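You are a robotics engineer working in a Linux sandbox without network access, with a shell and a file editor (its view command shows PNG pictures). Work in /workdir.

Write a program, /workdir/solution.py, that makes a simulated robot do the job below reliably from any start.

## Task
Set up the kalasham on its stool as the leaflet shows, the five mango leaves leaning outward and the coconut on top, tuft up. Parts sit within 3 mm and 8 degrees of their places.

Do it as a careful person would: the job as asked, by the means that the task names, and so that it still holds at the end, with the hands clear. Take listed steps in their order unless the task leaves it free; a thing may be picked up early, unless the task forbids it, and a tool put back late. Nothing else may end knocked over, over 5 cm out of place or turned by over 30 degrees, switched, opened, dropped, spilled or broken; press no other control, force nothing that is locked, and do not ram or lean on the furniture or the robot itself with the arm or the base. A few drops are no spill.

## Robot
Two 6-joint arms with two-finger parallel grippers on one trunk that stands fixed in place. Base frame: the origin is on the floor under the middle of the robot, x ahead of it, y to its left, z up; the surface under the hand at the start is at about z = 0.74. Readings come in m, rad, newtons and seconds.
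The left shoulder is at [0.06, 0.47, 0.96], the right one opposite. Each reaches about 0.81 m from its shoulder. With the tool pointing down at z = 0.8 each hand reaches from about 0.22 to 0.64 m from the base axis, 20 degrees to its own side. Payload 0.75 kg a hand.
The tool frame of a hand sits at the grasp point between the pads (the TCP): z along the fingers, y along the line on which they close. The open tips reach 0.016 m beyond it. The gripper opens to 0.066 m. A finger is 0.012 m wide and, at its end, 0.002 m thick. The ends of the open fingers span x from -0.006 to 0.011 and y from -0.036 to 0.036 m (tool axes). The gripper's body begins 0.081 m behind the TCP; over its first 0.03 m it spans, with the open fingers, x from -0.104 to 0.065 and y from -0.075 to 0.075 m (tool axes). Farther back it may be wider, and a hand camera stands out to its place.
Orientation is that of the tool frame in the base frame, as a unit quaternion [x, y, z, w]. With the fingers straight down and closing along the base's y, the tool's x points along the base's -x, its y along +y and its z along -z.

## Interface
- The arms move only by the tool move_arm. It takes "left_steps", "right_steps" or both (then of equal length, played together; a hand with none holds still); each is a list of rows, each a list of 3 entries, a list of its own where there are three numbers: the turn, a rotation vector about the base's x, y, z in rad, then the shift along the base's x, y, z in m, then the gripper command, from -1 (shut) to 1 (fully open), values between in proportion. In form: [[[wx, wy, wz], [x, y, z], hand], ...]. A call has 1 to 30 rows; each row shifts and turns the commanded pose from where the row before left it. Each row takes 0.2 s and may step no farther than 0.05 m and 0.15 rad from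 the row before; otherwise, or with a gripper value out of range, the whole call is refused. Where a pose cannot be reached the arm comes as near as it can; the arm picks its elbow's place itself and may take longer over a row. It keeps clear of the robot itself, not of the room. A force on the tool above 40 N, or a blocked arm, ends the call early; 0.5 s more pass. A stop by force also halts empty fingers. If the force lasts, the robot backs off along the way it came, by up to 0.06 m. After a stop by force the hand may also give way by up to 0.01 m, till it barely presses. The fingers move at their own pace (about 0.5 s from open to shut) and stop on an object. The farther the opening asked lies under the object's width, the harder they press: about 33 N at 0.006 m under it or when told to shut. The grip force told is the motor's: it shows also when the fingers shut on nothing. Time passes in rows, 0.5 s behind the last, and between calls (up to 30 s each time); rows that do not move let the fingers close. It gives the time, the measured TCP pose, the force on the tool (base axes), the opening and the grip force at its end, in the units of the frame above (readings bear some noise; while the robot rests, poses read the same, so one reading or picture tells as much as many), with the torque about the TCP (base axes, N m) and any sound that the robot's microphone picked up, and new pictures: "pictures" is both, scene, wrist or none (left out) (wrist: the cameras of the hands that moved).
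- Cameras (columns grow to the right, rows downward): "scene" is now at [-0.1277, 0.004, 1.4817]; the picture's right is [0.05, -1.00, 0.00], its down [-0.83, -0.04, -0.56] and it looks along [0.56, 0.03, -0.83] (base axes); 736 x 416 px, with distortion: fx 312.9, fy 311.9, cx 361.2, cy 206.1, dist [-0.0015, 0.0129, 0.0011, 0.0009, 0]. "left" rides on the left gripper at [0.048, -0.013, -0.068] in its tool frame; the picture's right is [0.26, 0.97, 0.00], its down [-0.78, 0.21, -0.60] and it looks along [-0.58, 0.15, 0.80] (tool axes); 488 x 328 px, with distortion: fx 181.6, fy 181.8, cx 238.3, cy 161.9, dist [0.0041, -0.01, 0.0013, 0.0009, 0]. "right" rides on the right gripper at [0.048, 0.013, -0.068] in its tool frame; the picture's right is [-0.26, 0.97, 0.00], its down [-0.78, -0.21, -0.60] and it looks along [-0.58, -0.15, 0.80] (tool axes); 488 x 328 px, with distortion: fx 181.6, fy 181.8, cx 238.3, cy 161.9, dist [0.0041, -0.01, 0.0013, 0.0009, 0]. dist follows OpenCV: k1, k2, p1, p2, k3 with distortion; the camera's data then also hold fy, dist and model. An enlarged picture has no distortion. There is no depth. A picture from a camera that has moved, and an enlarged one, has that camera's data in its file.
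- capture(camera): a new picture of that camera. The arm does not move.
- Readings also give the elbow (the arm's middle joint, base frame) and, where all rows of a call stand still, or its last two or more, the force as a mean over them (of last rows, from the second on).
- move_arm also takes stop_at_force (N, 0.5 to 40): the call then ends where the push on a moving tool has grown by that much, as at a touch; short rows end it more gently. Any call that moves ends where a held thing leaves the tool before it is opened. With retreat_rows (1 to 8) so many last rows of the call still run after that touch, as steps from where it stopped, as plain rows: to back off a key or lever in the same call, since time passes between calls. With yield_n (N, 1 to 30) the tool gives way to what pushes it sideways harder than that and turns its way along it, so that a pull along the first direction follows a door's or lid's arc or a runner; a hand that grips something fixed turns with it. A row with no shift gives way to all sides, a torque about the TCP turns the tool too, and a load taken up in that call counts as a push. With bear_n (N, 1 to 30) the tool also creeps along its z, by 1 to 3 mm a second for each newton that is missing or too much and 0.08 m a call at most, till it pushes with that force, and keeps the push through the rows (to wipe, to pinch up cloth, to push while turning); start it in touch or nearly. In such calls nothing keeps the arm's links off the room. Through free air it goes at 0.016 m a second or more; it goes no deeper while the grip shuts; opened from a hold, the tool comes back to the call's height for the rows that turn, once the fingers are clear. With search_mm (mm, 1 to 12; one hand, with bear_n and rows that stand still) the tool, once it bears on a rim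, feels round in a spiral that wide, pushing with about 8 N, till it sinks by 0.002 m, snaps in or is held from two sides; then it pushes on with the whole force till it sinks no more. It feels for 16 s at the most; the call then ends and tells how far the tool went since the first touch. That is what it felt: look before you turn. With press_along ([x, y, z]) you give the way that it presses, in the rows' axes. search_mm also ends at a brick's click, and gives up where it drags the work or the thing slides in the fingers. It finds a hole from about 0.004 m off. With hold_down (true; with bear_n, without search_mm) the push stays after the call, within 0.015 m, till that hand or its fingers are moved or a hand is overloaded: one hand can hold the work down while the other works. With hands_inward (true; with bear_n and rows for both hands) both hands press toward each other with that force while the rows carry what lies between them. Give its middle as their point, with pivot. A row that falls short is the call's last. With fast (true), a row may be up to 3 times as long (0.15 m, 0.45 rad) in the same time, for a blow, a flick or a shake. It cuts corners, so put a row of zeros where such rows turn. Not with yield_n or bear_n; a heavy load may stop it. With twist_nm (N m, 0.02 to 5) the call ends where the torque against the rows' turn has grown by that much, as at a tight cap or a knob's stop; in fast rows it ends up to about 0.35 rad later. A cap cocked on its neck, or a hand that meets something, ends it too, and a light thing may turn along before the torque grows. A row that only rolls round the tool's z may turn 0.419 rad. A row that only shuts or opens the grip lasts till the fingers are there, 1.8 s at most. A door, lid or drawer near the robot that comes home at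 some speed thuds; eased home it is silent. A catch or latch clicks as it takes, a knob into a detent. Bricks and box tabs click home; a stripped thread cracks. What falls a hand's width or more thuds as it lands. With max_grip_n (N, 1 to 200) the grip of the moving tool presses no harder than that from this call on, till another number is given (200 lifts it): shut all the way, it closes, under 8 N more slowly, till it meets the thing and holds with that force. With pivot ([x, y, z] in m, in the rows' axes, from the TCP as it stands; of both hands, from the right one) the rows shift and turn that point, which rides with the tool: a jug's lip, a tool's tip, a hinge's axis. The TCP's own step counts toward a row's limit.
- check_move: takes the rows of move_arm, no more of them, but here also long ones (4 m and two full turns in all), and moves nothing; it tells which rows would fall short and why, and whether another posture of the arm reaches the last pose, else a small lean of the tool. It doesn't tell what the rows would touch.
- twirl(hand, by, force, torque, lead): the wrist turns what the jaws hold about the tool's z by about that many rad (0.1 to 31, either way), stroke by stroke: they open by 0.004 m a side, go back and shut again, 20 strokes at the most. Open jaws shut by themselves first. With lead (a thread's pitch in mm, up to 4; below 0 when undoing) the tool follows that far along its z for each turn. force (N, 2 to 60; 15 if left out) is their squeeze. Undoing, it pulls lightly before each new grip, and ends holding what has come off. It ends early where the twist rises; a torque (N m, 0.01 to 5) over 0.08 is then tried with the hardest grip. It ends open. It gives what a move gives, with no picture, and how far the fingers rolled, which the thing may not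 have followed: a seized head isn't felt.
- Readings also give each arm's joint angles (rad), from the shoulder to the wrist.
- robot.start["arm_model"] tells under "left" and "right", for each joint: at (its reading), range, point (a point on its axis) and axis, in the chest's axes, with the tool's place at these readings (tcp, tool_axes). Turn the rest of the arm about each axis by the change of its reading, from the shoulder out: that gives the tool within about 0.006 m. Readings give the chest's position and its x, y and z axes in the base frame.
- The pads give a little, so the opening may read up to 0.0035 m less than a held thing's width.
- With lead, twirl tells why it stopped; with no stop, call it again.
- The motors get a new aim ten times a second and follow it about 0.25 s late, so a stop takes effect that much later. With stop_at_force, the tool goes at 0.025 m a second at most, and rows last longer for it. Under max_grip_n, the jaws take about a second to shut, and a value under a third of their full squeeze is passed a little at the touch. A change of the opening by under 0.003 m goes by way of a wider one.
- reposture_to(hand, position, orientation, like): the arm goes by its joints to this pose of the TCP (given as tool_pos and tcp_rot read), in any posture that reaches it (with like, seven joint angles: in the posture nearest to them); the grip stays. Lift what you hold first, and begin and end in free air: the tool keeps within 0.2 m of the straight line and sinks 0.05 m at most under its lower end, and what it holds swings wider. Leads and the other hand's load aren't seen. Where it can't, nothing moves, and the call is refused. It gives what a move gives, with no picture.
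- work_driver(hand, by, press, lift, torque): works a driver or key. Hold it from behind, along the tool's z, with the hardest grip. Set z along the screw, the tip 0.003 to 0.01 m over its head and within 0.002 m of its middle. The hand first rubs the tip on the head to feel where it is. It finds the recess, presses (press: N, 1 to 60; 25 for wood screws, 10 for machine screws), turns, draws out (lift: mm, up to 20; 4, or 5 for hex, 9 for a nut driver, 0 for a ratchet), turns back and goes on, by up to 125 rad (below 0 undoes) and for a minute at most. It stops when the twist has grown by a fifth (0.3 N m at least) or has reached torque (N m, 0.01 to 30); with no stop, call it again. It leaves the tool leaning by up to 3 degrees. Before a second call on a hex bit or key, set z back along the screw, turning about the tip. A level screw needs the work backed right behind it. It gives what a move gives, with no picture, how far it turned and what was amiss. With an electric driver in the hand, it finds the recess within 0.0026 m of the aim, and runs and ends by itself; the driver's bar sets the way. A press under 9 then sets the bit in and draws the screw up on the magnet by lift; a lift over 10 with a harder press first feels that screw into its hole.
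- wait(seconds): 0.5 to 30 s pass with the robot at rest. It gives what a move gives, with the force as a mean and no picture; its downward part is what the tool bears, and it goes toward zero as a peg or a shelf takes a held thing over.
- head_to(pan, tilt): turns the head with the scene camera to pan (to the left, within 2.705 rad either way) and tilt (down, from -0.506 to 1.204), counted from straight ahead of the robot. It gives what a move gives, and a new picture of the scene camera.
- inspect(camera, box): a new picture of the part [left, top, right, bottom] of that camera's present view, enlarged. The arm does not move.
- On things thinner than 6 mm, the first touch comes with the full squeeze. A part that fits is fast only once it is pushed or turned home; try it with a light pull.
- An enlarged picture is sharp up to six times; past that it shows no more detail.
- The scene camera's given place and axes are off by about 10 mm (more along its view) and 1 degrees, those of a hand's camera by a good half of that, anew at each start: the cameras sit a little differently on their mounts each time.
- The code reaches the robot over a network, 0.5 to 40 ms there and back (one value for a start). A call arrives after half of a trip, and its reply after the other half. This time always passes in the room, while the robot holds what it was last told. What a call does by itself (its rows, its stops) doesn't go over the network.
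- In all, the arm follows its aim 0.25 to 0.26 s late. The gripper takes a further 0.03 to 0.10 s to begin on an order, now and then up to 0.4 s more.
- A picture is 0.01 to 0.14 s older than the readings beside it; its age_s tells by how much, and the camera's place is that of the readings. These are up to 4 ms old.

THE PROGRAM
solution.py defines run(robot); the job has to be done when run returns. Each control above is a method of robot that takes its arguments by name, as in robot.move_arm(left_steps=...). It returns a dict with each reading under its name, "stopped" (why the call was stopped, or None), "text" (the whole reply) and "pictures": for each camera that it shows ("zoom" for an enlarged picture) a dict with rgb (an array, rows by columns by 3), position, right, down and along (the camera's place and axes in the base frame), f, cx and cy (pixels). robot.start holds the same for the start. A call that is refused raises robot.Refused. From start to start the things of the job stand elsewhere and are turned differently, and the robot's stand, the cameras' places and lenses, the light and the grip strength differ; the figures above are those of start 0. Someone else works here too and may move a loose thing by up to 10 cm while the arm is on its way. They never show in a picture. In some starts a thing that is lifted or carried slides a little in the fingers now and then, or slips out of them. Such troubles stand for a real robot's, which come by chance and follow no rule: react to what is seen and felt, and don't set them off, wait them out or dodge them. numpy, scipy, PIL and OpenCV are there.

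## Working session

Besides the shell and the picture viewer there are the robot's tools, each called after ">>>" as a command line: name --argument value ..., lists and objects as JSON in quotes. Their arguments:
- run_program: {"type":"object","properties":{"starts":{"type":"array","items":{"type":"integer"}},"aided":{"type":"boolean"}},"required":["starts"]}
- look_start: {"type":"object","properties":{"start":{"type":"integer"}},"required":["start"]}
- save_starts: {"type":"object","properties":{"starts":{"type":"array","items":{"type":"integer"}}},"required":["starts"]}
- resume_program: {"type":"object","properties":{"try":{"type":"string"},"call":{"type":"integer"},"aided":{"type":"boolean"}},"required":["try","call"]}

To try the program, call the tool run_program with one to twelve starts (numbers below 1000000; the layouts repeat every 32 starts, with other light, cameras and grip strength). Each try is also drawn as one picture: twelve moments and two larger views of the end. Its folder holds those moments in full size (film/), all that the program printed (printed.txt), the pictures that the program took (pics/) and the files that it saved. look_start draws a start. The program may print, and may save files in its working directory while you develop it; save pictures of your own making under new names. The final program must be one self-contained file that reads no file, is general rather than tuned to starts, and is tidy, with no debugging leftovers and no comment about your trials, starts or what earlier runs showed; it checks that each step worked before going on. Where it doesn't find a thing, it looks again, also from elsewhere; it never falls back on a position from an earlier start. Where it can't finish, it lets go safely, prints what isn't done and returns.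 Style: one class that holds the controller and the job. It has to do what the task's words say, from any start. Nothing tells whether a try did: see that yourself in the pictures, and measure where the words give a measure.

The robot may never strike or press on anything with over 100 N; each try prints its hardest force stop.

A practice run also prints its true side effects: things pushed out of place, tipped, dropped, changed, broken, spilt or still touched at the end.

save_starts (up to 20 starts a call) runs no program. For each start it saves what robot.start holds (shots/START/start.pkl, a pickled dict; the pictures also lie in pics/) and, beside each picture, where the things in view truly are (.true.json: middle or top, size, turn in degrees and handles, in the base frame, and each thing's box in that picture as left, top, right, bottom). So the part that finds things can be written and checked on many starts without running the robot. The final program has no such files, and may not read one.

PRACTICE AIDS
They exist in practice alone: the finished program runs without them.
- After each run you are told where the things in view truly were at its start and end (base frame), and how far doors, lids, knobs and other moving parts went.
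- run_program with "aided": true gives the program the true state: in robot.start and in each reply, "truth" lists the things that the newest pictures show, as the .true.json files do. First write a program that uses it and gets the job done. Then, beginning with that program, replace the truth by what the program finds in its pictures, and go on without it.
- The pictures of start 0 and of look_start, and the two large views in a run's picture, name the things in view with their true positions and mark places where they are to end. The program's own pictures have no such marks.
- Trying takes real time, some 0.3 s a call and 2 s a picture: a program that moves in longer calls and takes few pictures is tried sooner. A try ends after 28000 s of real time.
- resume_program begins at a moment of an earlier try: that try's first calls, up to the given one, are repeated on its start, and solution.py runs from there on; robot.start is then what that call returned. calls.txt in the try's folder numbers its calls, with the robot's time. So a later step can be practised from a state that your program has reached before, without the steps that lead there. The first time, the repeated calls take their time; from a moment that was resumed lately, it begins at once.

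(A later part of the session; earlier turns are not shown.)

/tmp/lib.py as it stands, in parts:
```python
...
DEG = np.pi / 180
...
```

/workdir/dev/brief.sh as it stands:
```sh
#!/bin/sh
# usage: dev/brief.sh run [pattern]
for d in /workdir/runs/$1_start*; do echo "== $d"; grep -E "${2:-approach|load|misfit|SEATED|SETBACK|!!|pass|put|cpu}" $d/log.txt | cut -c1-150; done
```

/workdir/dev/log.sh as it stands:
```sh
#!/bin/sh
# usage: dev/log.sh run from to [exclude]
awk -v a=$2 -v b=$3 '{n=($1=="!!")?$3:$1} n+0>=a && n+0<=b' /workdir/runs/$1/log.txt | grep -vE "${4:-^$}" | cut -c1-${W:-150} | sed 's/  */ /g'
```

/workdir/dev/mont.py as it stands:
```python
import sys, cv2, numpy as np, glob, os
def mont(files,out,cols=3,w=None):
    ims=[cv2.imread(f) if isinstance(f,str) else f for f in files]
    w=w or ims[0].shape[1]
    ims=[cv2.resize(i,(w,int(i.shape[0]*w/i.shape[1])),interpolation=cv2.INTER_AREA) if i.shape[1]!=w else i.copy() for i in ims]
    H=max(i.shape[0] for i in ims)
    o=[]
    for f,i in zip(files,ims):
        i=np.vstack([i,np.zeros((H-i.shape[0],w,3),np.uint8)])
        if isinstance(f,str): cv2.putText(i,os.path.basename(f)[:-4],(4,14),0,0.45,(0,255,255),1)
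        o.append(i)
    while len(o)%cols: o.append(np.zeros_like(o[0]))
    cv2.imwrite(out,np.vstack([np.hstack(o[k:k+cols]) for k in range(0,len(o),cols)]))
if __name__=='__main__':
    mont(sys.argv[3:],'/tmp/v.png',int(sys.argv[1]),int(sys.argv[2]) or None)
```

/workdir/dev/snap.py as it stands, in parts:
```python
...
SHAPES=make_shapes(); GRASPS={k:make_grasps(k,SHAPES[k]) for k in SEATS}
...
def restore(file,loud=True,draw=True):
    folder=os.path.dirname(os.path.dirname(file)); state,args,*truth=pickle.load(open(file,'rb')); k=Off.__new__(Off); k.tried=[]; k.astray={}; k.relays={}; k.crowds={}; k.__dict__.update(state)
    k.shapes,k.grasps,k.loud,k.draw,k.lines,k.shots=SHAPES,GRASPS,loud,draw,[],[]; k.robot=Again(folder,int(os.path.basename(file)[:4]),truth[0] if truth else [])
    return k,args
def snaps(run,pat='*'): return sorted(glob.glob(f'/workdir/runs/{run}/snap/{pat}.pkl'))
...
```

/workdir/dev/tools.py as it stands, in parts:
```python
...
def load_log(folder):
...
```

```bash
cd /workdir; dev/brief.sh 022 "SEATED|SETB|!!|reviewed|put|CENTRE|pass|cpu|calib|no route" | sed 's/  */ /g' | cut -c1-130
```

```text
== /workdir/runs/022_start101
 51 126s calibrated True [-0.003 0.001 0. ]
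 100 224s SEATED ring [-0.1 -0.9]
 205 361s SEATED pot [-1. 0.7]
 255 446s SEATED marigold 
 293 516s SEATED collar [-0.3 0.8]
 301 548s SETBACK Setback: the leaf is not where it was.
 315 582s reviewed ['ring', 'pot', 'collar']
 315 582s CENTRE marigold
 315 582s SETBACK Setback: there is no way to grasp the marigold.
 320 594s reviewed ['ring', 'pot', 'collar']
 320 594s CENTRE marigold
 320 594s SETBACK Setback: there is no way to grasp the marigold.
 325 608s reviewed ['ring', 'pot', 'collar']
 325 608s CENTRE marigold
 325 608s SETBACK Setback: there is no way to grasp the marigold.
 330 620s reviewed ['ring', 'pot', 'collar']
 330 620s CENTRE marigold
 330 620s SETBACK Setback: there is no way to grasp the marigold.
 335 632s reviewed ['ring', 'pot', 'collar']
 335 632s CENTRE marigold
 335 632s SETBACK Setback: there is no way to grasp the marigold.
 335 632s cpu 135.23392632
== /workdir/runs/022_start102
 49 104s calibrated True [-0.002 0.004 0. ]
 83 181s SEATED ring [-0.2 -0.7]
 98 218s SETBACK Setback: the fingers shut to 0 mm instead of 3.
 104 233s reviewed ['ring']
 188 345s SEATED pot [-1.8 0. ]
 227 417s SEATED marigold 
 271 489s SEATED collar [-1.2 0.3]
 305 557s SEATED leaf4 
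 342 636s SEATED leaf5 
 381 711s SEATED leaf1 
 398 749s pass right
 442 838s SEATED leaf2 
 456 874s SETBACK Setback: the fingers shut to 2 mm instead of 34.
 464 895s reviewed ['ring', 'pot', 'marigold', 'collar', 'leaf4', 'leaf5', 'leaf1', 'leaf2']
 477 934s pass right
 477 934s no route right 229
 477 934s SETBACK Setback: no clear way for the right arm.
 488 967s reviewed ['ring', 'pot', 'marigold', 'collar', 'leaf4', 'leaf5', 'leaf1', 'leaf2']
 488 967s pass right
 547 1124s SEATED leaf3 
 558 1161s reviewed ['ring', 'pot', 'marigold', 'collar', 'leaf4', 'leaf5', 'leaf1', 'leaf2', 'leaf3']
 597 1240s SEATED coconut [-0.8 0.5]
 610 1295s reviewed ['ring', 'pot', 'marigold', 'collar', 'leaf4', 'leaf5', 'leaf1', 'leaf2', 'leaf3', 'coconut']
 610 1295s cpu 298.609624005
== /workdir/runs/022_start105
 14 6s SETBACK Setback: the board is not in sight.
 26 6s SETBACK Setback: the board is not in sight.
 38 6s SETBACK Setback: the board is not in sight.
 50 6s SETBACK Setback: the board is not in sight.
 62 6s SETBACK Setback: the board is not in sight.
 74 6s SETBACK Setback: the board is not in sight.
 74 6s cpu 38.281359380999994
== /workdir/runs/022_start108
 47 110s calibrated True [-0.003 0.005 0. ]
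 88 194s SEATED ring [ 0.5 -0.7]
 132 265s SEATED pot [-1.2 0.6]
 166 326s SEATED marigold 
 209 394s SEATED collar [-1.2 0.3]
!! call 248 None ['heard: thud']
 251 489s NOT SEATED leaf2 
 251 489s SETBACK Setback: the leaf does not sit well.
 266 542s reviewed ['ring', 'pot', 'marigold', 'collar']
 307 617s SEATED leaf1 
 324 656s pass right
 355 717s SEATED leaf3 
 402 804s SEATED leaf2 
 413 825s SETBACK Setback: there is no way to grasp the leaf.
 421 853s reviewed ['ring', 'pot', 'marigold', 'collar', 'leaf1', 'leaf3', 'leaf2']
 424 868s SETBACK Setback: there is no way to grasp the leaf.
 436 918s reviewed ['ring', 'pot', 'marigold', 'collar', 'leaf1', 'leaf3', 'leaf2']
 439 926s SETBACK Setback: there is no way to grasp the leaf.
 448 957s reviewed ['ring', 'pot', 'marigold', 'collar', 'leaf1', 'leaf3', 'leaf2']
 451 971s SETBACK Setback: there is no way to grasp the leaf.
 459 997s reviewed ['ring', 'pot', 'marigold', 'collar', 'leaf1', 'leaf3', 'leaf2']
 462 1014s SETBACK Setback: there is no way to grasp the leaf.
 463 1022s cpu 261.621518134
== /workdir/runs/022_start96
 51 109s calibrated True [-0.004 0.002 0. ]
 98 216s SEATED ring [-0.2 -1.2]
 173 335s SEATED pot [-1.9 0.1]
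 212 408s SEATED marigold 
 278 514s SEATED collar [-1.6 -1. ]
 321 599s SEATED leaf4 
 336 634s pass right
 375 714s SEATED leaf5 
 396 759s pass right
 435 835s SEATED leaf1 
 478 928s SEATED leaf2 
 508 972s pass right
 567 1108s SEATED leaf3 
 578 1145s reviewed ['ring', 'pot', 'marigold', 'collar', 'leaf4', 'leaf5', 'leaf1', 'leaf2', 'leaf3']
!! call 590 stopped in row 1 (left hand): the held thing left the tool; the commanded pose is now the measured one []
 592 1192s SETBACK Setback: the left arm stopped: stopped in row 1 (left hand): the held thing left the tool; the commanded pose i
 605 1254s reviewed ['ring', 'pot', 'marigold', 'collar', 'leaf4', 'leaf5', 'leaf1', 'leaf2', 'leaf3']
 645 1325s SEATED coconut [-1.9 -0.4]
 659 1395s reviewed ['ring', 'pot', 'marigold', 'collar', 'leaf4', 'leaf5', 'leaf1', 'leaf2', 'leaf3', 'coconut']
 659 1395s cpu 307.416175674
== /workdir/runs/022_start98
 50 112s calibrated True [-0. 0. 0.]
 111 237s SEATED ring [0.1 0.3]
 120 262s SETBACK Setback: the pot is not where it was.
 126 278s reviewed ['ring']
 167 338s SEATED pot [-0.1 0.6]
 183 369s put down left
 235 477s SEATED marigold 
 284 556s SEATED collar [-0.9 0.6]
 338 656s SEATED leaf4 
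 355 701s SETBACK Setback: the fingers shut to 2 mm instead of 34.
 361 718s reviewed ['ring', 'pot', 'marigold', 'collar', 'leaf4']
 404 809s SEATED leaf3 
 445 892s SEATED leaf5 
 462 931s pass right
 517 1039s SEATED leaf1 
 533 1079s pass right
 547 1109s pass left
 589 1181s SEATED leaf2 
 598 1212s reviewed ['ring', 'pot', 'marigold', 'collar', 'leaf4', 'leaf3', 'leaf5', 'leaf1', 'leaf2']
 638 1286s SEATED coconut [-1.5 0.4]
 652 1363s reviewed ['ring', 'pot', 'marigold', 'collar', 'leaf4', 'leaf3', 'leaf5', 'leaf1', 'leaf2', 'coconut']
 652 1363s cpu 316.652538034
```

```bash
cd /workdir && export OMP_NUM_THREADS=1 OPENBLAS_NUM_THREADS=1; cat > /tmp/a.py <<'E'
import sys; sys.path.insert(0,'/workdir/dev')
from snap import *
for r in ('96','98','101','102','108'):
    L=load_log('runs/022_start'+r)
    T=[x[2]['truth'] for x in L if x[2].get('truth')]
    last={}
    for t in T:
        for x in t:
            if 'leaf' not in x['name'] or 'collar' in x['name']: last[x['name']]=x
    print(r,[(n[:12],x['centre'],x['tilt']) for n,x in last.items() if 'board' not in n])
print(last['kalasham pot'])
E
python3 /tmp/a.py; sed -n 1,100p src/f_find.py
```

```text
96 [('kalasham sto', [0.497, -0.019, 0.764], 0), ('brass pot ri', [0.497, -0.02, 0.783], 0), ('kalasham pot', [0.497, -0.021, 0.835], 0), ('marigold rin', [0.497, -0.021, 0.859], 0), ('brass leaf c', [0.497, -0.023, 0.885], 0), ('turmeric coc', [0.497, -0.022, 0.95], 1)]
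98 [('kalasham sto', [0.548, -0.033, 0.764], 0), ('brass pot ri', [0.547, -0.033, 0.783], 0), ('kalasham pot', [0.546, -0.034, 0.835], 0), ('marigold rin', [0.546, -0.034, 0.859], 1), ('brass leaf c', [0.546, -0.034, 0.885], 0), ('turmeric coc', [0.546, -0.034, 0.95], 0)]
101 [('kalasham sto', [0.484, -0.028, 0.764], 0), ('brass pot ri', [0.484, -0.028, 0.783], 0), ('kalasham pot', [0.483, -0.029, 0.835], 0), ('marigold rin', [0.484, -0.03, 0.859], 3), ('brass leaf c', [0.484, -0.029, 0.885], 0), ('turmeric coc', [0.45, 0.318, 0.817], 0)]
102 [('kalasham sto', [0.388, -0.062, 0.764], 0), ('brass pot ri', [0.388, -0.063, 0.783], 0), ('kalasham pot', [0.388, -0.064, 0.835], 0), ('marigold rin', [0.39, -0.064, 0.859], 2), ('brass leaf c', [0.387, -0.063, 0.885], 0), ('turmeric coc', [0.387, -0.064, 0.95], 1)]
108 [('kalasham sto', [0.497, 0.004, 0.764], 0), ('brass pot ri', [0.497, 0.003, 0.783], 0), ('kalasham pot', [0.496, 0.003, 0.835], 0), ('marigold rin', [0.496, 0.003, 0.859], 0), ('brass leaf c', [0.495, 0.002, 0.885], 0), ('turmeric coc', [0.545, 0.375, 0.817], 0)]
{'name': 'kalasham pot', 'centre': [0.496, 0.003, 0.835], 'size': [0.1, 0.1, 0.099], 'yaw': -113.0, 'tilt': 0, 'foot_top_z': [0.786, 0.885]}
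# ---------------------------------------------------------------- finding things

# Hue (degrees: middle and half range) and least saturation, where the table counts as white.
COLOURS = dict(felt=(-11, 11, 0.35), leaf=(128, 72, 0.17), pot=(15, 11, 0.28), collar=(40, 13, 0.42),
               ring=(29, 24, 0.42), marigold=(38, 19, 0.6), coconut=(36, 15, 0.3))
# How things may lie: tilt about their y, then roll about the level line ahead (degrees), and turns to try.
RESTS = dict(ring=[(0, 0, 1), (90, 0, 8)], pot=[(0, 0, 1), (53, 0, 12), (100, 0, 12)], marigold=[(0, 0, 1)],
             collar=[(0, 0, 1), (22, 0, 6), (180, 0, 1)], coconut=[(0, 0, 1), (108, 0, 24)],
             leaf=[(54.6, roll, 30) for roll in (0, 24, -24, 46, -46, 75, -75, 180)])
SLOTS = frame(p=[(0.02, -0.16 - 0.05 * slot, 0.002) for slot in range(5)])


def table_white(view, board):
    """The colour of the bare table in a view, or None if little of it shows."""
    height, width = view['rgb'].shape[:2]
    uv = np.column_stack(combinations(np.arange(0, width, 6), np.arange(0, height, 6)))
    x, y, _ = into(board, on_plane(view, uv, TABLE)).T
    rgb = view['rgb'][uv[:, 1], uv[:, 0]].astype(float)
    bare = (np.maximum(np.abs(x) - 0.17, np.abs(y) - 0.4) > 0) & (np.abs(x) < 0.23) & (np.abs(y) < 0.5)
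    bare &= (rgb.min(1) > 0.5 * rgb.max(1)) & (rgb.min(1) > 45) & (rgb.max(1) < 250)
    return np.median(rgb[bare] / rgb[bare, 1:2], 0) if bare.sum() > 40 else None


def likeness(view, kind):
    """How well each pixel's colour suits a kind of thing, from 0 to 1."""
    if kind in view:
        return view[kind]
    if 'hsv' not in view:
        rgb = cv2.GaussianBlur(view['rgb'], (0, 0), 0.8) / np.float32(view['white'])
        view['hsv'] = cv2.split(cv2.cvtColor(rgb, cv2.COLOR_RGB2HSV))
    (hue, saturation, value), (middle, half, least) = view['hsv'], COLOURS[kind]
    view[kind] = (np.clip((half - np.abs(wrap(hue - middle, 360))) / (0.4 * half) + 0.5, 0, 1)
                  * np.clip((saturation - least) / 0.12 + 0.5, 0, 1) * np.clip(value / 14 - 0.6, 0, 1)).astype(np.float32)
    return view[kind]


def silhouette(uv, shape, pitch):
    """A mask of the given shape that covers skin points, which lie so many pixels apart."""
    reach = max(int(round(0.75 * pitch)), 1)
    mask = np.zeros(np.add(shape, 4 * reach), np.uint8)
    at = np.rint(uv).astype(int) + 2 * reach
    at = at[((at >= 0) & (at < mask.shape[::-1])).all(1)]
    mask[at[:, 1], at[:, 0]] = 1
    mask = cv2.morphologyEx(mask, cv2.MORPH_CLOSE, np.ones((2 * reach + 1,) * 2, np.uint8))
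    return mask[2 * reach:-2 * reach, 2 * reach:-2 * reach]


def cover(view, things):
    """The pixels that the things take up."""
    mask = np.zeros(view['rgb'].shape[:2], np.uint8)
    for shape, T in things:
        P = carry(T, shape['skin'])
        depth = into(view['T'], P)[:, 2]
        P = P[depth > 0.02]
        if len(P) and (shape['edges'] is None or shape['reach'] > 0.1):
            cv2.fillConvexPoly(mask, cv2.convexHull(np.clip(project(view, P), -9999, 9999).astype(np.int32)), 1)
        elif len(P):
            mask |= silhouette(project(view, P), mask.shape, min(5 * MM * view['f'] / depth[depth > 0.02].min(), 30))
    return mask


def guess_board(view):
    """The board's frame, in the middle of its top, from its red felt; or None."""
    x, y = np.meshgrid(np.arange(0.1, 0.9, 2 * MM), np.arange(-0.65, 0.65, 2 * MM))
    felt = sample(likeness(view, 'felt'), project(view, np.stack([x, y, FELT + 0 * x], -1))) > 0.5
    felt = cv2.morphologyEx(felt.astype(np.uint8), cv2.MORPH_OPEN, np.ones((5, 5), np.uint8)).astype(np.float32)
    best = (0.0, None)
    for yaw in np.arange(-30, 30.1, 1.5) * DEG:
        u, v = np.meshgrid(*[np.arange(-half, half + 1) * 2 * MM for half in (175, 215)])
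        local = np.stack([u, v, 0 * u], -1) @ spin(2, yaw)
        inside = (np.abs(local[..., :2]) < [0.16, 0.39]).all(-1)
        score = cv2.filter2D(felt, -1, (inside / inside.sum()).astype(np.float32), borderType=cv2.BORDER_CONSTANT)
        i = np.unravel_index(score.argmax(), score.shape)
        if score[i] > best[0]:
            best = (score[i], frame(spin(2, yaw), (x[i], y[i], FELT)))
    return best[1] if best[0] > 0.4 else None


def guess_leaflet(view, board):
    """The frame of the leaflet's page, in the middle of its lower edge, from the lines between its steps."""
    light = tones(view)[..., 2]
    lines = np.clip(cv2.morphologyEx(light, cv2.MORPH_BLACKHAT, np.ones((5, 5), np.uint8)), 0, 0.12)
    lines = lines * (np.abs(tones(view)[..., 0]) < 0.25) * (light > np.percentile(light, 45))
    lines -= cv2.GaussianBlur(lines, (0, 0), 14)
    grid = np.vstack([np.linspace((0, y, 10), (0, y, 188), 16) for y in (-202, -67.5, 67.5, 202)]
                     + [np.linspace((0, -202, z), (0, 202, z), 32) for z in (10, 100, 188)]) * MM
    best = np.array([0.22, 0, 0])
    for blur, spans in ((4, (0.08, 0.2, 18 * DEG)), (1.5, (0.008, 0.012, 2 * DEG))):
        x, y, yaw = combinations(*[b + np.linspace(-1, 1, n) * s for b, s, n in zip(best, spans, (33, 41, 25))])
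        T = board @ frame(spin(2, yaw) @ spin(1, 27 * DEG), np.column_stack([x, y, 0 * x + TABLE - FELT]))
        score = sample(cv2.GaussianBlur(lines, (0, 0), blur), project(view, carry(T[::2], grid))).mean(1)
        i = 2 * score.argmax()
        best = np.array([x[i], y[i], yaw[i]])
    # The lines fit nearly as well a column aside; the drawings fill only the three real ones.
    drawing = cv2.GaussianBlur(np.abs(light - cv2.GaussianBlur(light, (0, 0), 6)), (0, 0), 4)
    y, z = np.meshgrid(np.linspace(-20, 20, 5), np.r_[35:75:5, 125:165:5])
    cells = np.stack([0 * y, y, z], -1).reshape(-1, 3) * MM + np.arange(-2, 3)[:, None, None] * 0.135 * EY
    filled = np.log(sample(drawing, project(view, carry(T[i], cells))) + 0.005).mean(1)
    return T[i] @ frame(p=(np.convolve(filled, np.ones(3), 'valid').argmax() - 1) * 0.135 * EY)
```

```bash
cd /workdir && ls runs/022_start105/pics | head -5; python3 dev/mont.py 2 736 runs/022_start105/pics/000_scene.png runs/022_start96/pics/000_scene.png
```

```text
000_left.json
000_left.png
000_right.json
000_right.png
000_scene.json
```

View /tmp/v.png

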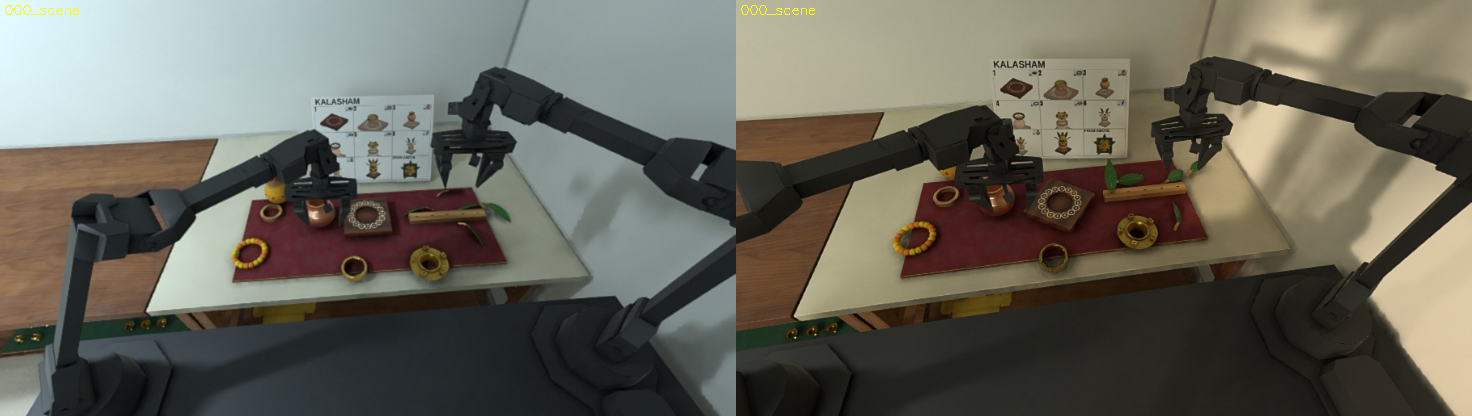

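>>> save_starts --starts '[200,201,202,203,204,205,206,207,208,209,210,211,212,213,214,215,216,217,218,219]'

```text
shots/200: start.pkl, pics/000_scene.true.json, pics/000_right.true.json, pics/000_left.true.json
shots/201: start.pkl, pics/000_scene.true.json, pics/000_right.true.json, pics/000_left.true.json
shots/202: start.pkl, pics/000_scene.true.json, pics/000_right.true.json, pics/000_left.true.json
shots/203: start.pkl, pics/000_scene.true.json, pics/000_right.true.json, pics/000_left.true.json
shots/204: start.pkl, pics/000_scene.true.json, pics/000_right.true.json, pics/000_left.true.json
shots/205: start.pkl, pics/000_scene.true.json, pics/000_right.true.json, pics/000_left.true.json
shots/206: start.pkl, pics/000_scene.true.json, pics/000_right.true.json, pics/000_left.true.json
shots/207: start.pkl, pics/000_scene.true.json, pics/000_right.true.json, pics/000_left.true.json
shots/208: start.pkl, pics/000_scene.true.json, pics/000_right.true.json, pics/000_left.true.json
shots/209: start.pkl, pics/000_scene.true.json, pics/000_right.true.json, pics/000_left.true.json
shots/210: start.pkl, pics/000_scene.true.json, pics/000_right.true.json, pics/000_left.true.json
shots/211: start.pkl, pics/000_scene.true.json, pics/000_right.true.json, pics/000_left.true.json
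shots/212: start.pkl, pics/000_scene.true.json, pics/000_right.true.json, pics/000_left.true.json
shots/213: start.pkl, pics/000_scene.true.json, pics/000_right.true.json, pics/000_left.true.json
shots/214: start.pkl, pics/000_scene.true.json, pics/000_right.true.json, pics/000_left.true.json
shots/215: start.pkl, pics/000_scene.true.json, pics/000_right.true.json, pics/000_left.true.json
shots/216: start.pkl, pics/000_scene.true.json, pics/000_right.true.json, pics/000_left.true.json
shots/217: start.pkl, pics/000_scene.true.json, pics/000_right.true.json, pics/000_left.true.json
shots/218: start.pkl, pics/000_scene.true.json, pics/000_right.true.json, pics/000_left.true.json
shots/219: start.pkl, pics/000_scene.true.json, pics/000_right.true.json, pics/000_left.true.json
```

```bash
cd /workdir && dev/log.sh 022_start96 100 280 "posts|settle|grip" | cut -c1-120 | tail -75
```

```text
 103 232s see pot left ['pot 0.81 err[ 1 -1 1] tilt 0/0']
 103 232s approach left pot w3 tip [-27. 0. 90.] cost 0.0
 107 242s fit pot 0.80 0.88/230 0.84/168 moved 0.6mm 0.2° err[ 1 -1 1] tilt 0/0
 114 253s load pot 0.75 0.80/125 0.82/42 tries 1 shift [-0. -1.7 1. ] turn [ 9. -1. -0.] w 2.5 err[1 0 0] tilt 11/11
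 117 257s load pot 0.74 0.76/125 0.83/47 tries 1 shift [ 0. -0.3 -0.9] turn [ 0. -0. -0.] w 2.5 err[-2 0 0] tilt 1/1
 117 257s place left pot
 123 270s fit pot 0.73 0.91/66 0.69/126 0.79/122 moved 2.3mm 0.5° err[ 0 -1 2] tilt 1/1
 123 270s fit ring 0.63 0.72/72 0.76/57 0.63/87 moved 0.2mm 0.0° err[-1 0 0] tilt 1/0
 128 276s fit pot 0.70 0.88/66 0.76/124 0.69/138 moved 2.0mm 0.4° err[-1 0 1] tilt 1/1
 128 276s fit ring 0.72 0.84/40 0.75/18 0.76/58 moved 0.4mm 0.1° err[-1 0 0] tilt 1/0
 137 290s fit pot 0.75 0.93/68 0.79/125 0.75/131 moved 0.3mm 0.2° err[0 0 1] tilt 1/1
 137 290s fit ring 0.71 0.81/49 0.82/25 0.73/68 moved 0.1mm 0.1° err[-1 0 0] tilt 1/0
 144 300s fit pot 0.72 0.91/67 0.79/125 0.70/135 moved 0.3mm 0.1° err[0 0 1] tilt 1/1
 144 300s fit ring 0.73 0.84/42 0.74/21 0.78/59 moved 0.1mm 0.1° err[-1 0 0] tilt 0/0
 148 304s fit pot 0.68 0.84/67 0.76/125 0.67/154 moved 0.2mm 0.1° err[-1 0 0] tilt 0/0
 148 304s fit ring 0.64 0.35/5 0.68/10 0.77/25 moved 0.9mm 0.0° err[ 0 -1 1] tilt 0/0
 148 304s misfit pot [-1.5 0.5 -0.6] 0.3°
 158 319s fit pot 0.74 0.93/70 0.79/125 0.73/132 moved 0.5mm 0.2° err[-1 0 1] tilt 1/1
 158 319s fit ring 0.73 0.87/46 0.76/35 0.78/59 moved 1.4mm 0.1° err[0 0 0] tilt 1/0
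 164 327s fit pot 0.74 0.92/71 0.81/125 0.72/134 moved 0.3mm 0.1° err[-1 0 1] tilt 1/1
 164 327s fit ring 0.75 0.83/43 0.86/19 0.78/60 moved 0.2mm 0.0° err[0 0 0] tilt 1/0
 168 330s fit pot 0.70 0.90/67 0.78/124 0.68/156 moved 0.5mm 0.1° err[-1 0 0] tilt 0/0
 168 330s fit ring 0.76 0.87/10 0.49/5 0.86/25 moved 0.8mm 0.0° err[-1 0 0] tilt 1/0
 168 330s misfit pot [-1.2 0.5 -0. ] 0.1°
 173 335s fit pot 0.70 0.93/72 0.78/156 0.67/158 moved 1.1mm 0.3° err[0 0 1] tilt 0/0
 173 335s fit ring 0.71 0.40/5 0.72/14 0.89/24 moved 1.0mm 0.0° err[ 0 -1 1] tilt 1/0
 173 335s misfit pot [-1.7 1.2 -0.7] 0.3°
 173 335s SEATED pot [-1.9 0.1]
 173 335s misfit marigold [ -45.5 381.8 -101.9] 0.5°
 178 350s see marigold left ['marigold 0.63 err[2 0 1] tilt 1/0']
 178 350s approach left marigold w16 tip [21. 36. -5.] cost 0.2
 181 356s fit marigold 0.62 0.67/106 0.70/120 moved 1.6mm 0.3° err[ 3 -1 1] tilt 0/0
 190 371s load marigold 0.60 0.67/53 0.67/109 tries 1 shift [ 0.3 0. -0.6] turn [-1. 0. 1.] w 15.6 err[2 0 1] tilt 1/0
 191 377s place left marigold
 197 388s fit marigold 0.67 0.70/81 0.70/55 0.76/111 moved 1.0mm 1.1° err[ 0 -1 1] tilt 1/1
 197 388s fit pot 0.70 0.84/161 0.90/89 0.80/118 moved 0.4mm 0.3° err[0 0 1] tilt 0/0
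 206 402s fit marigold 0.66 0.67/80 0.73/55 0.76/109 moved 0.8mm 0.4° err[0 0 0] tilt 0/1
 206 402s fit pot 0.69 0.82/126 0.88/95 0.84/132 moved 0.2mm 0.3° err[0 0 1] tilt 0/0
 212 408s fit marigold 0.57 0.75/88 0.68/72 0.69/74 moved 1.0mm 2.0° err[0 0 0] tilt 2/1
 212 408s fit pot 0.68 0.85/208 0.91/140 0.81/175 moved 0.1mm 0.2° err[0 0 1] tilt 0/0
 212 408s misfit marigold [-1.1 -0. 0.2] 2.0°
 212 408s SEATED marigold 
 217 423s see collar right ['collar 0.77 err[-5 1 3] tilt 1/0']
 217 423s approach right collar w9 tip [44. 2. 25.] cost 0.2
 220 432s fit collar 0.64 0.69/299 0.69/365 moved 3.0mm 1.2° err[-4 -1 1] tilt 0/0
 228 446s load collar 0.62 0.68/171 0.67/338 tries 1 shift [0.1 0.2 1.8] turn [ 0. 0. -0.] w 8.5 err[-4 -1 -1] tilt 1/1
 231 451s load collar 0.68 0.78/171 0.69/324 tries 1 shift [-0. 0.2 0.1] turn [ 0. -0. -0.] w 8.5 err[-1 -1 0] tilt 0/0
 231 451s place right collar
 236 461s fit collar 0.60 0.52/325 0.76/178 0.72/236 moved 2.1mm 0.8° err[0 1 1] tilt 1/1
 236 461s fit pot 0.66 0.83/150 0.31/25 0.79/214 moved 0.4mm 0.3° err[0 0 1] tilt 0/0
 245 478s fit collar 0.64 0.62/324 0.76/168 0.71/298 moved 1.0mm 0.8° err[0 0 0] tilt 2/2
 245 478s fit pot 0.66 0.78/92 0.76/16 0.81/173 moved 0.3mm 0.3° err[0 0 1] tilt 0/0
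 249 482s fit collar 0.63 0.62/327 0.78/168 0.68/288 moved 0.1mm 0.1° err[-1 1 0] tilt 2/2
 249 482s fit pot 0.64 0.76/103 0.72/19 0.81/174 moved 0.2mm 0.1° err[0 0 1] tilt 0/0
 253 486s fit collar 0.67 0.66/326 0.78/168 0.71/299 moved 0.4mm 0.3° err[0 0 0] tilt 0/1
 253 486s fit pot 0.52 0.75/70 0.64/11 0.70/72 moved 0.4mm 0.1° err[ 0 0 -1] tilt 0/0
 253 486s misfit collar [-0.4 -0.3 0.5] 0.4°
 259 493s fit collar 0.65 0.64/325 0.77/168 0.72/290 moved 0.5mm 0.2° err[0 0 1] tilt 1/1
 259 493s fit pot 0.63 0.73/97 0.93/19 0.78/166 moved 0.6mm 0.0° err[0 0 1] tilt 0/0
 263 497s fit collar 0.67 0.64/325 0.79/165 0.72/299 moved 0.7mm 0.2° err[-1 1 0] tilt 0/1
 263 497s fit pot 0.51 0.78/69 0.67/11 0.65/68 moved 0.6mm 0.1° err[0 1 0] tilt 0/0
 263 497s misfit collar [ 0.1 -0.8 0.5] 0.3°
 269 505s fit collar 0.64 0.62/326 0.78/166 0.71/294 moved 0.5mm 0.1° err[-1 1 0] tilt 2/1
 269 505s fit pot 0.62 0.73/91 0.87/19 0.77/157 moved 0.5mm 0.4° err[0 0 1] tilt 0/0
 273 509s fit collar 0.67 0.66/325 0.78/167 0.72/300 moved 0.6mm 0.1° err[-1 1 1] tilt 0/0
 273 509s fit pot 0.46 0.70/70 0.58/12 0.58/73 moved 1.0mm 0.1° err[-1 1 0] tilt 0/0
 273 509s misfit collar [ 0.6 -1. 1.3] 0.2°
 278 514s fit collar 0.68 0.68/362 0.76/290 0.70/318 moved 1.3mm 0.4° err[-1 0 1] tilt 0/0
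 278 514s fit pot 0.46 0.71/69 0.63/10 0.58/65 moved 0.1mm 0.0° err[0 1 0] tilt 0/0
 278 514s misfit collar [ 0.3 -1.1 0.5] 0.4°
 278 514s SEATED collar [-1.6 -1. ]
```

```bash
cd /workdir && export OMP_NUM_THREADS=1 OPENBLAS_NUM_THREADS=1; cat > /tmp/a.py <<'E'
import sys; sys.path.insert(0,'/workdir/dev')
from snap import *
print({k:SHAPES[k]['middle']*1000 for k in ('pot','ring','collar','coconut','stool')})
for r in ('96','98','101','102','108'):
    print(r)
    for f in snaps('022_start'+r,'*advance'):
        k,a=restore(f)
        if a[0] in('pot','marigold','collar','leaf1') and not any(k.held.values()) and len(k.done)<5:
            S=k.at['stool']; tr={x['name']:np.array(x['centre']) for x in k.robot.truth}
            print('  ',a[0],'stool tilt',(S[:2,2]/DEG).round(2),[(n,((k.at[n]-S)[:2,3]*1000).round(1),(k.at[n][:2,2]/DEG).round(1)) for n in k.done if n!='marigold'])
E
python3 /tmp/a.py; sed -n 51,88p src/c_solids.py; sed -n 101,125p src/c_solids.py; sed -n 178,236p src/c_solids.py
```

```text
{'pot': array([ 0.031,  0.   , 49.5  ]), 'ring': array([0., 0., 0.]), 'collar': array([ 0. ,  0. , 16.5]), 'coconut': array([ 0.036,  0.   , 68.   ]), 'stool': array([  0.,   0., -15.])}
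96
   pot stool tilt [-0.22  0.09] [('ring', array([-0.3, -1.1]), array([-0.1,  0.6]))]
   marigold stool tilt [-0.22  0.09] [('ring', array([ 0.5, -1.7]), array([-0.4,  0.4])), ('pot', array([-1.2, -0.5]), array([ 0.1, -0.3]))]
   collar stool tilt [-0.22  0.09] [('ring', array([ 0.5, -1.7]), array([-0.4,  0.4])), ('pot', array([-0.8, -1.4]), array([0.1, 0.2]))]
   leaf1 stool tilt [-0.22  0.09] [('ring', array([ 0.5, -1.7]), array([-0.4,  0.4])), ('pot', array([-0.1, -1.4]), array([ 0.1, -0.1])), ('collar', array([ 0.3, -2.6]), array([-0.3, -0.1]))]
98
   pot stool tilt [-0.24 -0.31] [('ring', array([0. , 0.3]), array([-0. ,  1.2]))]
   pot stool tilt [-0.11 -0.16] [('ring', array([-0. ,  0.6]), array([-0.2, -0. ]))]
   marigold stool tilt [-0.11 -0.16] [('ring', array([ 0.2, -0.1]), array([-0.2, -0.2])), ('pot', array([0. , 0.2]), array([-0.1,  0.1]))]
   marigold stool tilt [-0.11 -0.16] [('ring', array([ 0.2, -0.1]), array([-0.2, -0.2])), ('pot', array([0. , 0.2]), array([-0.1,  0.1]))]
   collar stool tilt [-0.11 -0.16] [('ring', array([ 0.2, -0.1]), array([-0.2, -0.2])), ('pot', array([-0.5,  0.6]), array([-0. , -0.1]))]
   leaf1 stool tilt [-0.11 -0.16] [('ring', array([ 0.2, -0.1]), array([-0.2, -0.2])), ('pot', array([-2.2, -0.4]), array([0.5, 0.1])), ('collar', array([-2.3, -0.2]), array([-0.5, -0.1]))]
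101
   pot stool tilt [-0.16 -0.09] [('ring', array([-0.1, -0.9]), array([-0. ,  0.3]))]
   marigold stool tilt [-0.16 -0.09] [('ring', array([ 0.5, -1.7]), array([-0.3,  0.3])), ('pot', array([-0.5, -0.1]), array([ 0. , -0.3]))]
   collar stool tilt [-0.16 -0.09] [('ring', array([ 0.5, -1.7]), array([-0.3,  0.3])), ('pot', array([ 0.3, -0.6]), array([-0.1,  0.2]))]
   leaf1 stool tilt [-0.16 -0.09] [('ring', array([ 0.5, -1.7]), array([-0.3,  0.3])), ('pot', array([-0.4, -1.2]), array([-0.4, -0. ])), ('collar', array([-0.3, -1.2]), array([-0.3, -0.2]))]
   marigold stool tilt [-0.16 -0.09] [('ring', array([ 0.5, -0.6]), array([ 0., -0.])), ('pot', array([ 0.2, -2.3]), array([-0.4,  1.8])), ('collar', array([ 0.1, -1.3]), array([-0.6, -0.3]))]
   marigold stool tilt [-0.16 -0.09] [('ring', array([-0., -0.]), array([ 0., -0.])), ('pot', array([-0.8, -1.8]), array([0.1, 1.2])), ('collar', array([ 0.3, -1.3]), array([-0.5, -0.4]))]
   marigold stool tilt [-0.16 -0.09] [('ring', array([-0., -0.]), array([ 0., -0.])), ('pot', array([-0. , -1.8]), array([-0.3,  1. ])), ('collar', array([-0.5, -1.3]), array([-0.5, -0.3]))]
   marigold stool tilt [-0.16 -0.09] [('ring', array([-0., -0.]), array([ 0., -0.])), ('pot', array([ 0.6, -1.9]), array([-0.2,  1.2])), ('collar', array([-0.6, -1.2]), array([-0.5,  0.1]))]
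   marigold stool tilt [-0.16 -0.09] [('ring', array([-0., -0.]), array([ 0., -0.])), ('pot', array([-0.6, -1.9]), array([0.4, 1.3])), ('collar', array([-0.6, -1.4]), array([-0.5, -0.2]))]
102
   pot stool tilt [-0.11  0.05] [('ring', array([-0.2, -0.7]), array([0.2, 0. ]))]
   pot stool tilt [-0.14  0.07] [('ring', array([-0.1, -0.6]), array([-0., -0.]))]
   marigold stool tilt [-0.14  0.07] [('ring', array([ 1.6, -1.9]), array([-0.2, -0.2])), ('pot', array([-0.1, -1.1]), array([0.1, 0.1]))]
   collar stool tilt [-0.14  0.07] [('ring', array([ 1.6, -1.9]), array([-0.2, -0.2])), ('pot', array([ 0.1, -1. ]), array([ 0.2, -0. ]))]
   leaf1 stool tilt [-0.14  0.07] [('ring', array([ 1.6, -1.9]), array([-0.2, -0.2])), ('pot', array([-0.4, -1.1]), array([-0.4, -0.3])), ('collar', array([-0.4, -1.1]), array([-0.5, -0.2]))]
108
   pot stool tilt [-0.33  0.01] [('ring', array([ 0.5, -0.7]), array([-0.2,  0.5]))]
   marigold stool tilt [-0.33  0.01] [('ring', array([ 1.1, -2.2]), array([-0.3,  0.3])), ('pot', array([-0.6, -0.9]), array([ 0.1, -0.1]))]
   collar stool tilt [-0.33  0.01] [('ring', array([ 1.1, -2.2]), array([-0.3,  0.3])), ('pot', array([ 0.4, -1.3]), array([0., 0.]))]
   leaf1 stool tilt [-0.33  0.01] [('ring', array([ 1.1, -2.2]), array([-0.3,  0.3])), ('pot', array([-0.2, -1. ]), array([-0.2, -0.6])), ('collar', array([-0.6, -2.2]), array([-0.3, -0.2]))]
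   leaf1 stool tilt [-0.33  0.01] [('ring', array([-0.,  0.]), array([-0.,  0.])), ('pot', array([ 0.7, -1. ]), array([-0.,  0.])), ('collar', array([-0.6, -1.8]), array([-0.5, -0.6]))]
def lathe(outline, creases, flanks):
    """A turned solid from its closed (r, z) outline, its sharp circles and its smooth outer flanks."""
    outline = np.array(outline, float)
    cell, low = 0.25 * MM, outline[:, 1].min() - 20 * MM
    size = ((outline.max(0) + 20 * MM - [0, low]) / cell).astype(int)
    mask = np.zeros(size[::-1], np.uint8)
    cv2.fillPoly(mask, [np.round((outline - [0, low]) / cell * 16).astype(np.int32)], 1, shift=4)
    table = (distance_transform_edt(1 - mask) - distance_transform_edt(mask) + mask) * cell

    def distance(P):
        at = np.stack([np.hypot(P[..., 0], P[..., 1]), P[..., 2] - low], -1) / cell
        inside = np.clip(at, 0, size - 1)
        i = np.rint(inside).astype(int)
        return table[i[..., 1], i[..., 0]] + length(at - inside) * cell * 0.7

    fixed = [circle(r, z) for r, z in creases]
    sides = [stroke(np.array(line, float), 120)[:2] for line in flanks]

    def edges(eye):
        found = list(fixed)
        for P, T in sides:
            c = np.clip((P[:, 0] - T[:, 0] * (P[:, 1] - eye[2]) / T[:, 1]) / max(np.hypot(*eye[:2]), 1e-6), -1, 1)
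            a = np.arccos(c)
            steps = np.hypot(length(np.diff(P, axis=0)), P[1:, 0] * np.diff(a)) * (np.abs(c[1:] + c[:-1]) < 2)
            s = np.r_[0, np.cumsum(steps)]
            r, z, tr, tz, a = (np.interp(np.arange(MM, s[-1], 2.7 * MM), s, x) for x in (*P.T, *T.T, a))
            for sign in (-1, 1):
                out = heading(bearing(eye) + sign * a)
                points = r[:, None] * out + z[:, None] * UP
                normal = tz[:, None] * out - tr[:, None] * UP
                found.append((points, unit(np.cross(normal, points - eye)), np.full(len(r), PLAIN)))
        return joined(found)

    ring = resample(np.vstack([outline, outline[:1]]), int(length(np.diff(outline, axis=0)).sum() / (5 * MM)) + 2)
    skin = np.vstack([circle(r, z, int(r * 2 * np.pi / (5 * MM)) + 1)[0] for r, z in ring])
    return solid(distance, edges, skin)


def make_collar(flange=52.5, under=16.0, deck=19.0, cup=(29.7, 26.4, 24.0), bore=(20.1, 14.0), spigot=22.6,
                at=44.45, half=(4.5, 7.2), top=33.0):
    outline = [(bore[0], 0), (spigot, 0), (spigot, under), (flange, under), (flange, deck), (cup[0], deck),
               (cup[0], cup[2]), (cup[1], cup[2]), bore]
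    body = lathe(np.array(outline) * MM,
                 np.array([(flange, under), (flange, deck), (cup[0], cup[2]), (cup[1], cup[2]), (bore[0], 0),
                           (spigot, 0)]) * MM, [])
    turns = [rot(UP * k * 72 * DEG) for k in range(5)]
    middle, size = np.array([at, 0, (deck + top) / 2]) * MM, np.array([*half, (top - deck) / 2]) * MM
    lines = rectangle(*half, top, (4, 6), at)
    lines += [stroke([(at + i * half[0], j * half[1], deck + 1), (at + i * half[0], j * half[1], top - 1)], 5)
              for i in (-1, 1) for j in (-1, 1)]
    P, T, kind = joined(lines)
    sockets = [(P @ R.T * MM, T @ R.T, kind) for R in turns]

    def distance(P):
        a = wrap(np.arctan2(P[..., 1], P[..., 0]), 72 * DEG)
        r = np.hypot(P[..., 0], P[..., 1])
        folded = np.stack([r * np.cos(a), r * np.sin(a), P[..., 2]], -1)
        return np.minimum(body['distance'](P), box_distance(folded, middle, size))

    skin = np.vstack([body['skin']] + [box_skin(middle, size, 5 * MM) @ R.T for R in turns])
    return solid(distance, lambda eye: joined([body['edges'](eye)] + sockets), skin)


def make_ring(outer=35.0, inner=30.0, half=11.0, bevel=1.2):
    """The origin is in its middle."""
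    outline = [(inner, -half), (outer - bevel, -half), (outer, bevel - half), (outer, half - bevel), (outer - bevel, half),
               (inner, half)]
    creases = [(inner, -half), (inner, half), (outer, bevel - half), (outer, half - bevel)]
    return lathe(np.array(outline) * MM, np.array(creases) * MM, [np.array([(outer, 2 - half), (outer, half - 2)]) * MM])


def make_pot(foot=(26.0, 4.0), belly=(32.2, 39.8, 47.7, 49.9, 45.8, 36.9, 30.1), neck=(27.5, 27.5), lip=34.2,
             mouth=(31.05, 24.5, 91.7), top=99.0):
    side = smooth(np.column_stack([belly + neck, (5, 14, 28, 43, 58, 69, 75, 81, 89)]))
    outline = np.vstack([[(0, 0), (foot[0], 0), foot], side, [(lip, top), (mouth[0], top), mouth[1:], (mouth[1], 78),
                                                               (44, 50), (40, 22), (24, 5), (0, 5)]])
    return lathe(outline * MM, np.array([(lip, top), (mouth[0], top), mouth[1:]]) * MM, [side * MM])


def make_marigold(radius=43.8, tube=8.0):
    """The origin is in its middle."""
    a = np.linspace(-np.pi, np.pi, 61)
    shape = lathe(np.column_stack([radius + tube * np.cos(a), tube * np.sin(a)]) * MM, [], [])

    def edges(eye):
        P, T, kind = circle(radius * MM, 0, 60)
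        out = unit(np.cross(T, P - eye)) * tube * MM
        return joined([(P + out, T, kind), (P - out, T, kind)])

    return dict(shape, edges=edges, rough=0.9 * MM)


def make_coconut(body=(12.4, 24.4, 35.1, 40.9, 40.8, 35.3, 27.6, 17.6), tuft=(14.6, 14.0, 14.2, 13.4), top=136.0):
    side = smooth(np.column_stack([body + tuft, (0, 8, 21, 38, 53, 68, 81, 93, 103, 113, 123, top - 3)]), 60)
    outline = np.vstack([[(0, 0)], side, [(tuft[-1] - 4, top), (0, top)]])
    return dict(lathe(outline * MM, [], [side * MM]), rough=0.35 * MM)


def make_block(half, middle=(0, 0, 0), pitch=6 * MM):
    half, middle = np.array(half) * MM, np.array(middle) * MM
    lines = []
    for axis in range(3):
        for signs in ([1, 1], [1, -1], [-1, 1], [-1, -1]):
            ends = [middle + half * np.insert(signs, axis, end) for end in (-1, 1)]
            lines.append(stroke(ends, int(min(2 * half[axis] / pitch, 60)) + 1))
    lines = joined(lines)
    return solid(lambda P: box_distance(P, middle, half), lambda eye: lines, box_skin(middle, half, pitch))


def make_stool(side=144.0, slab=19.5, recess=35.6, depth=6.0):
    """The origin is in the middle of its top."""
    top = make_block((side / 2, side / 2, slab / 2), (0, 0, -slab / 2))
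    whole = make_block((side / 2, side / 2, 15), (0, 0, -15))
    lines = joined([top['edges'](None), circle(recess * MM, 0), circle(recess * MM, -depth * MM)])

    def distance(P):
        hollow = np.minimum(recess * MM - length(P[..., :2]), P[..., 2] + depth * MM)
        return np.maximum(whole['distance'](P), hollow)

    return solid(distance, lambda eye: lines, whole['skin'])
```

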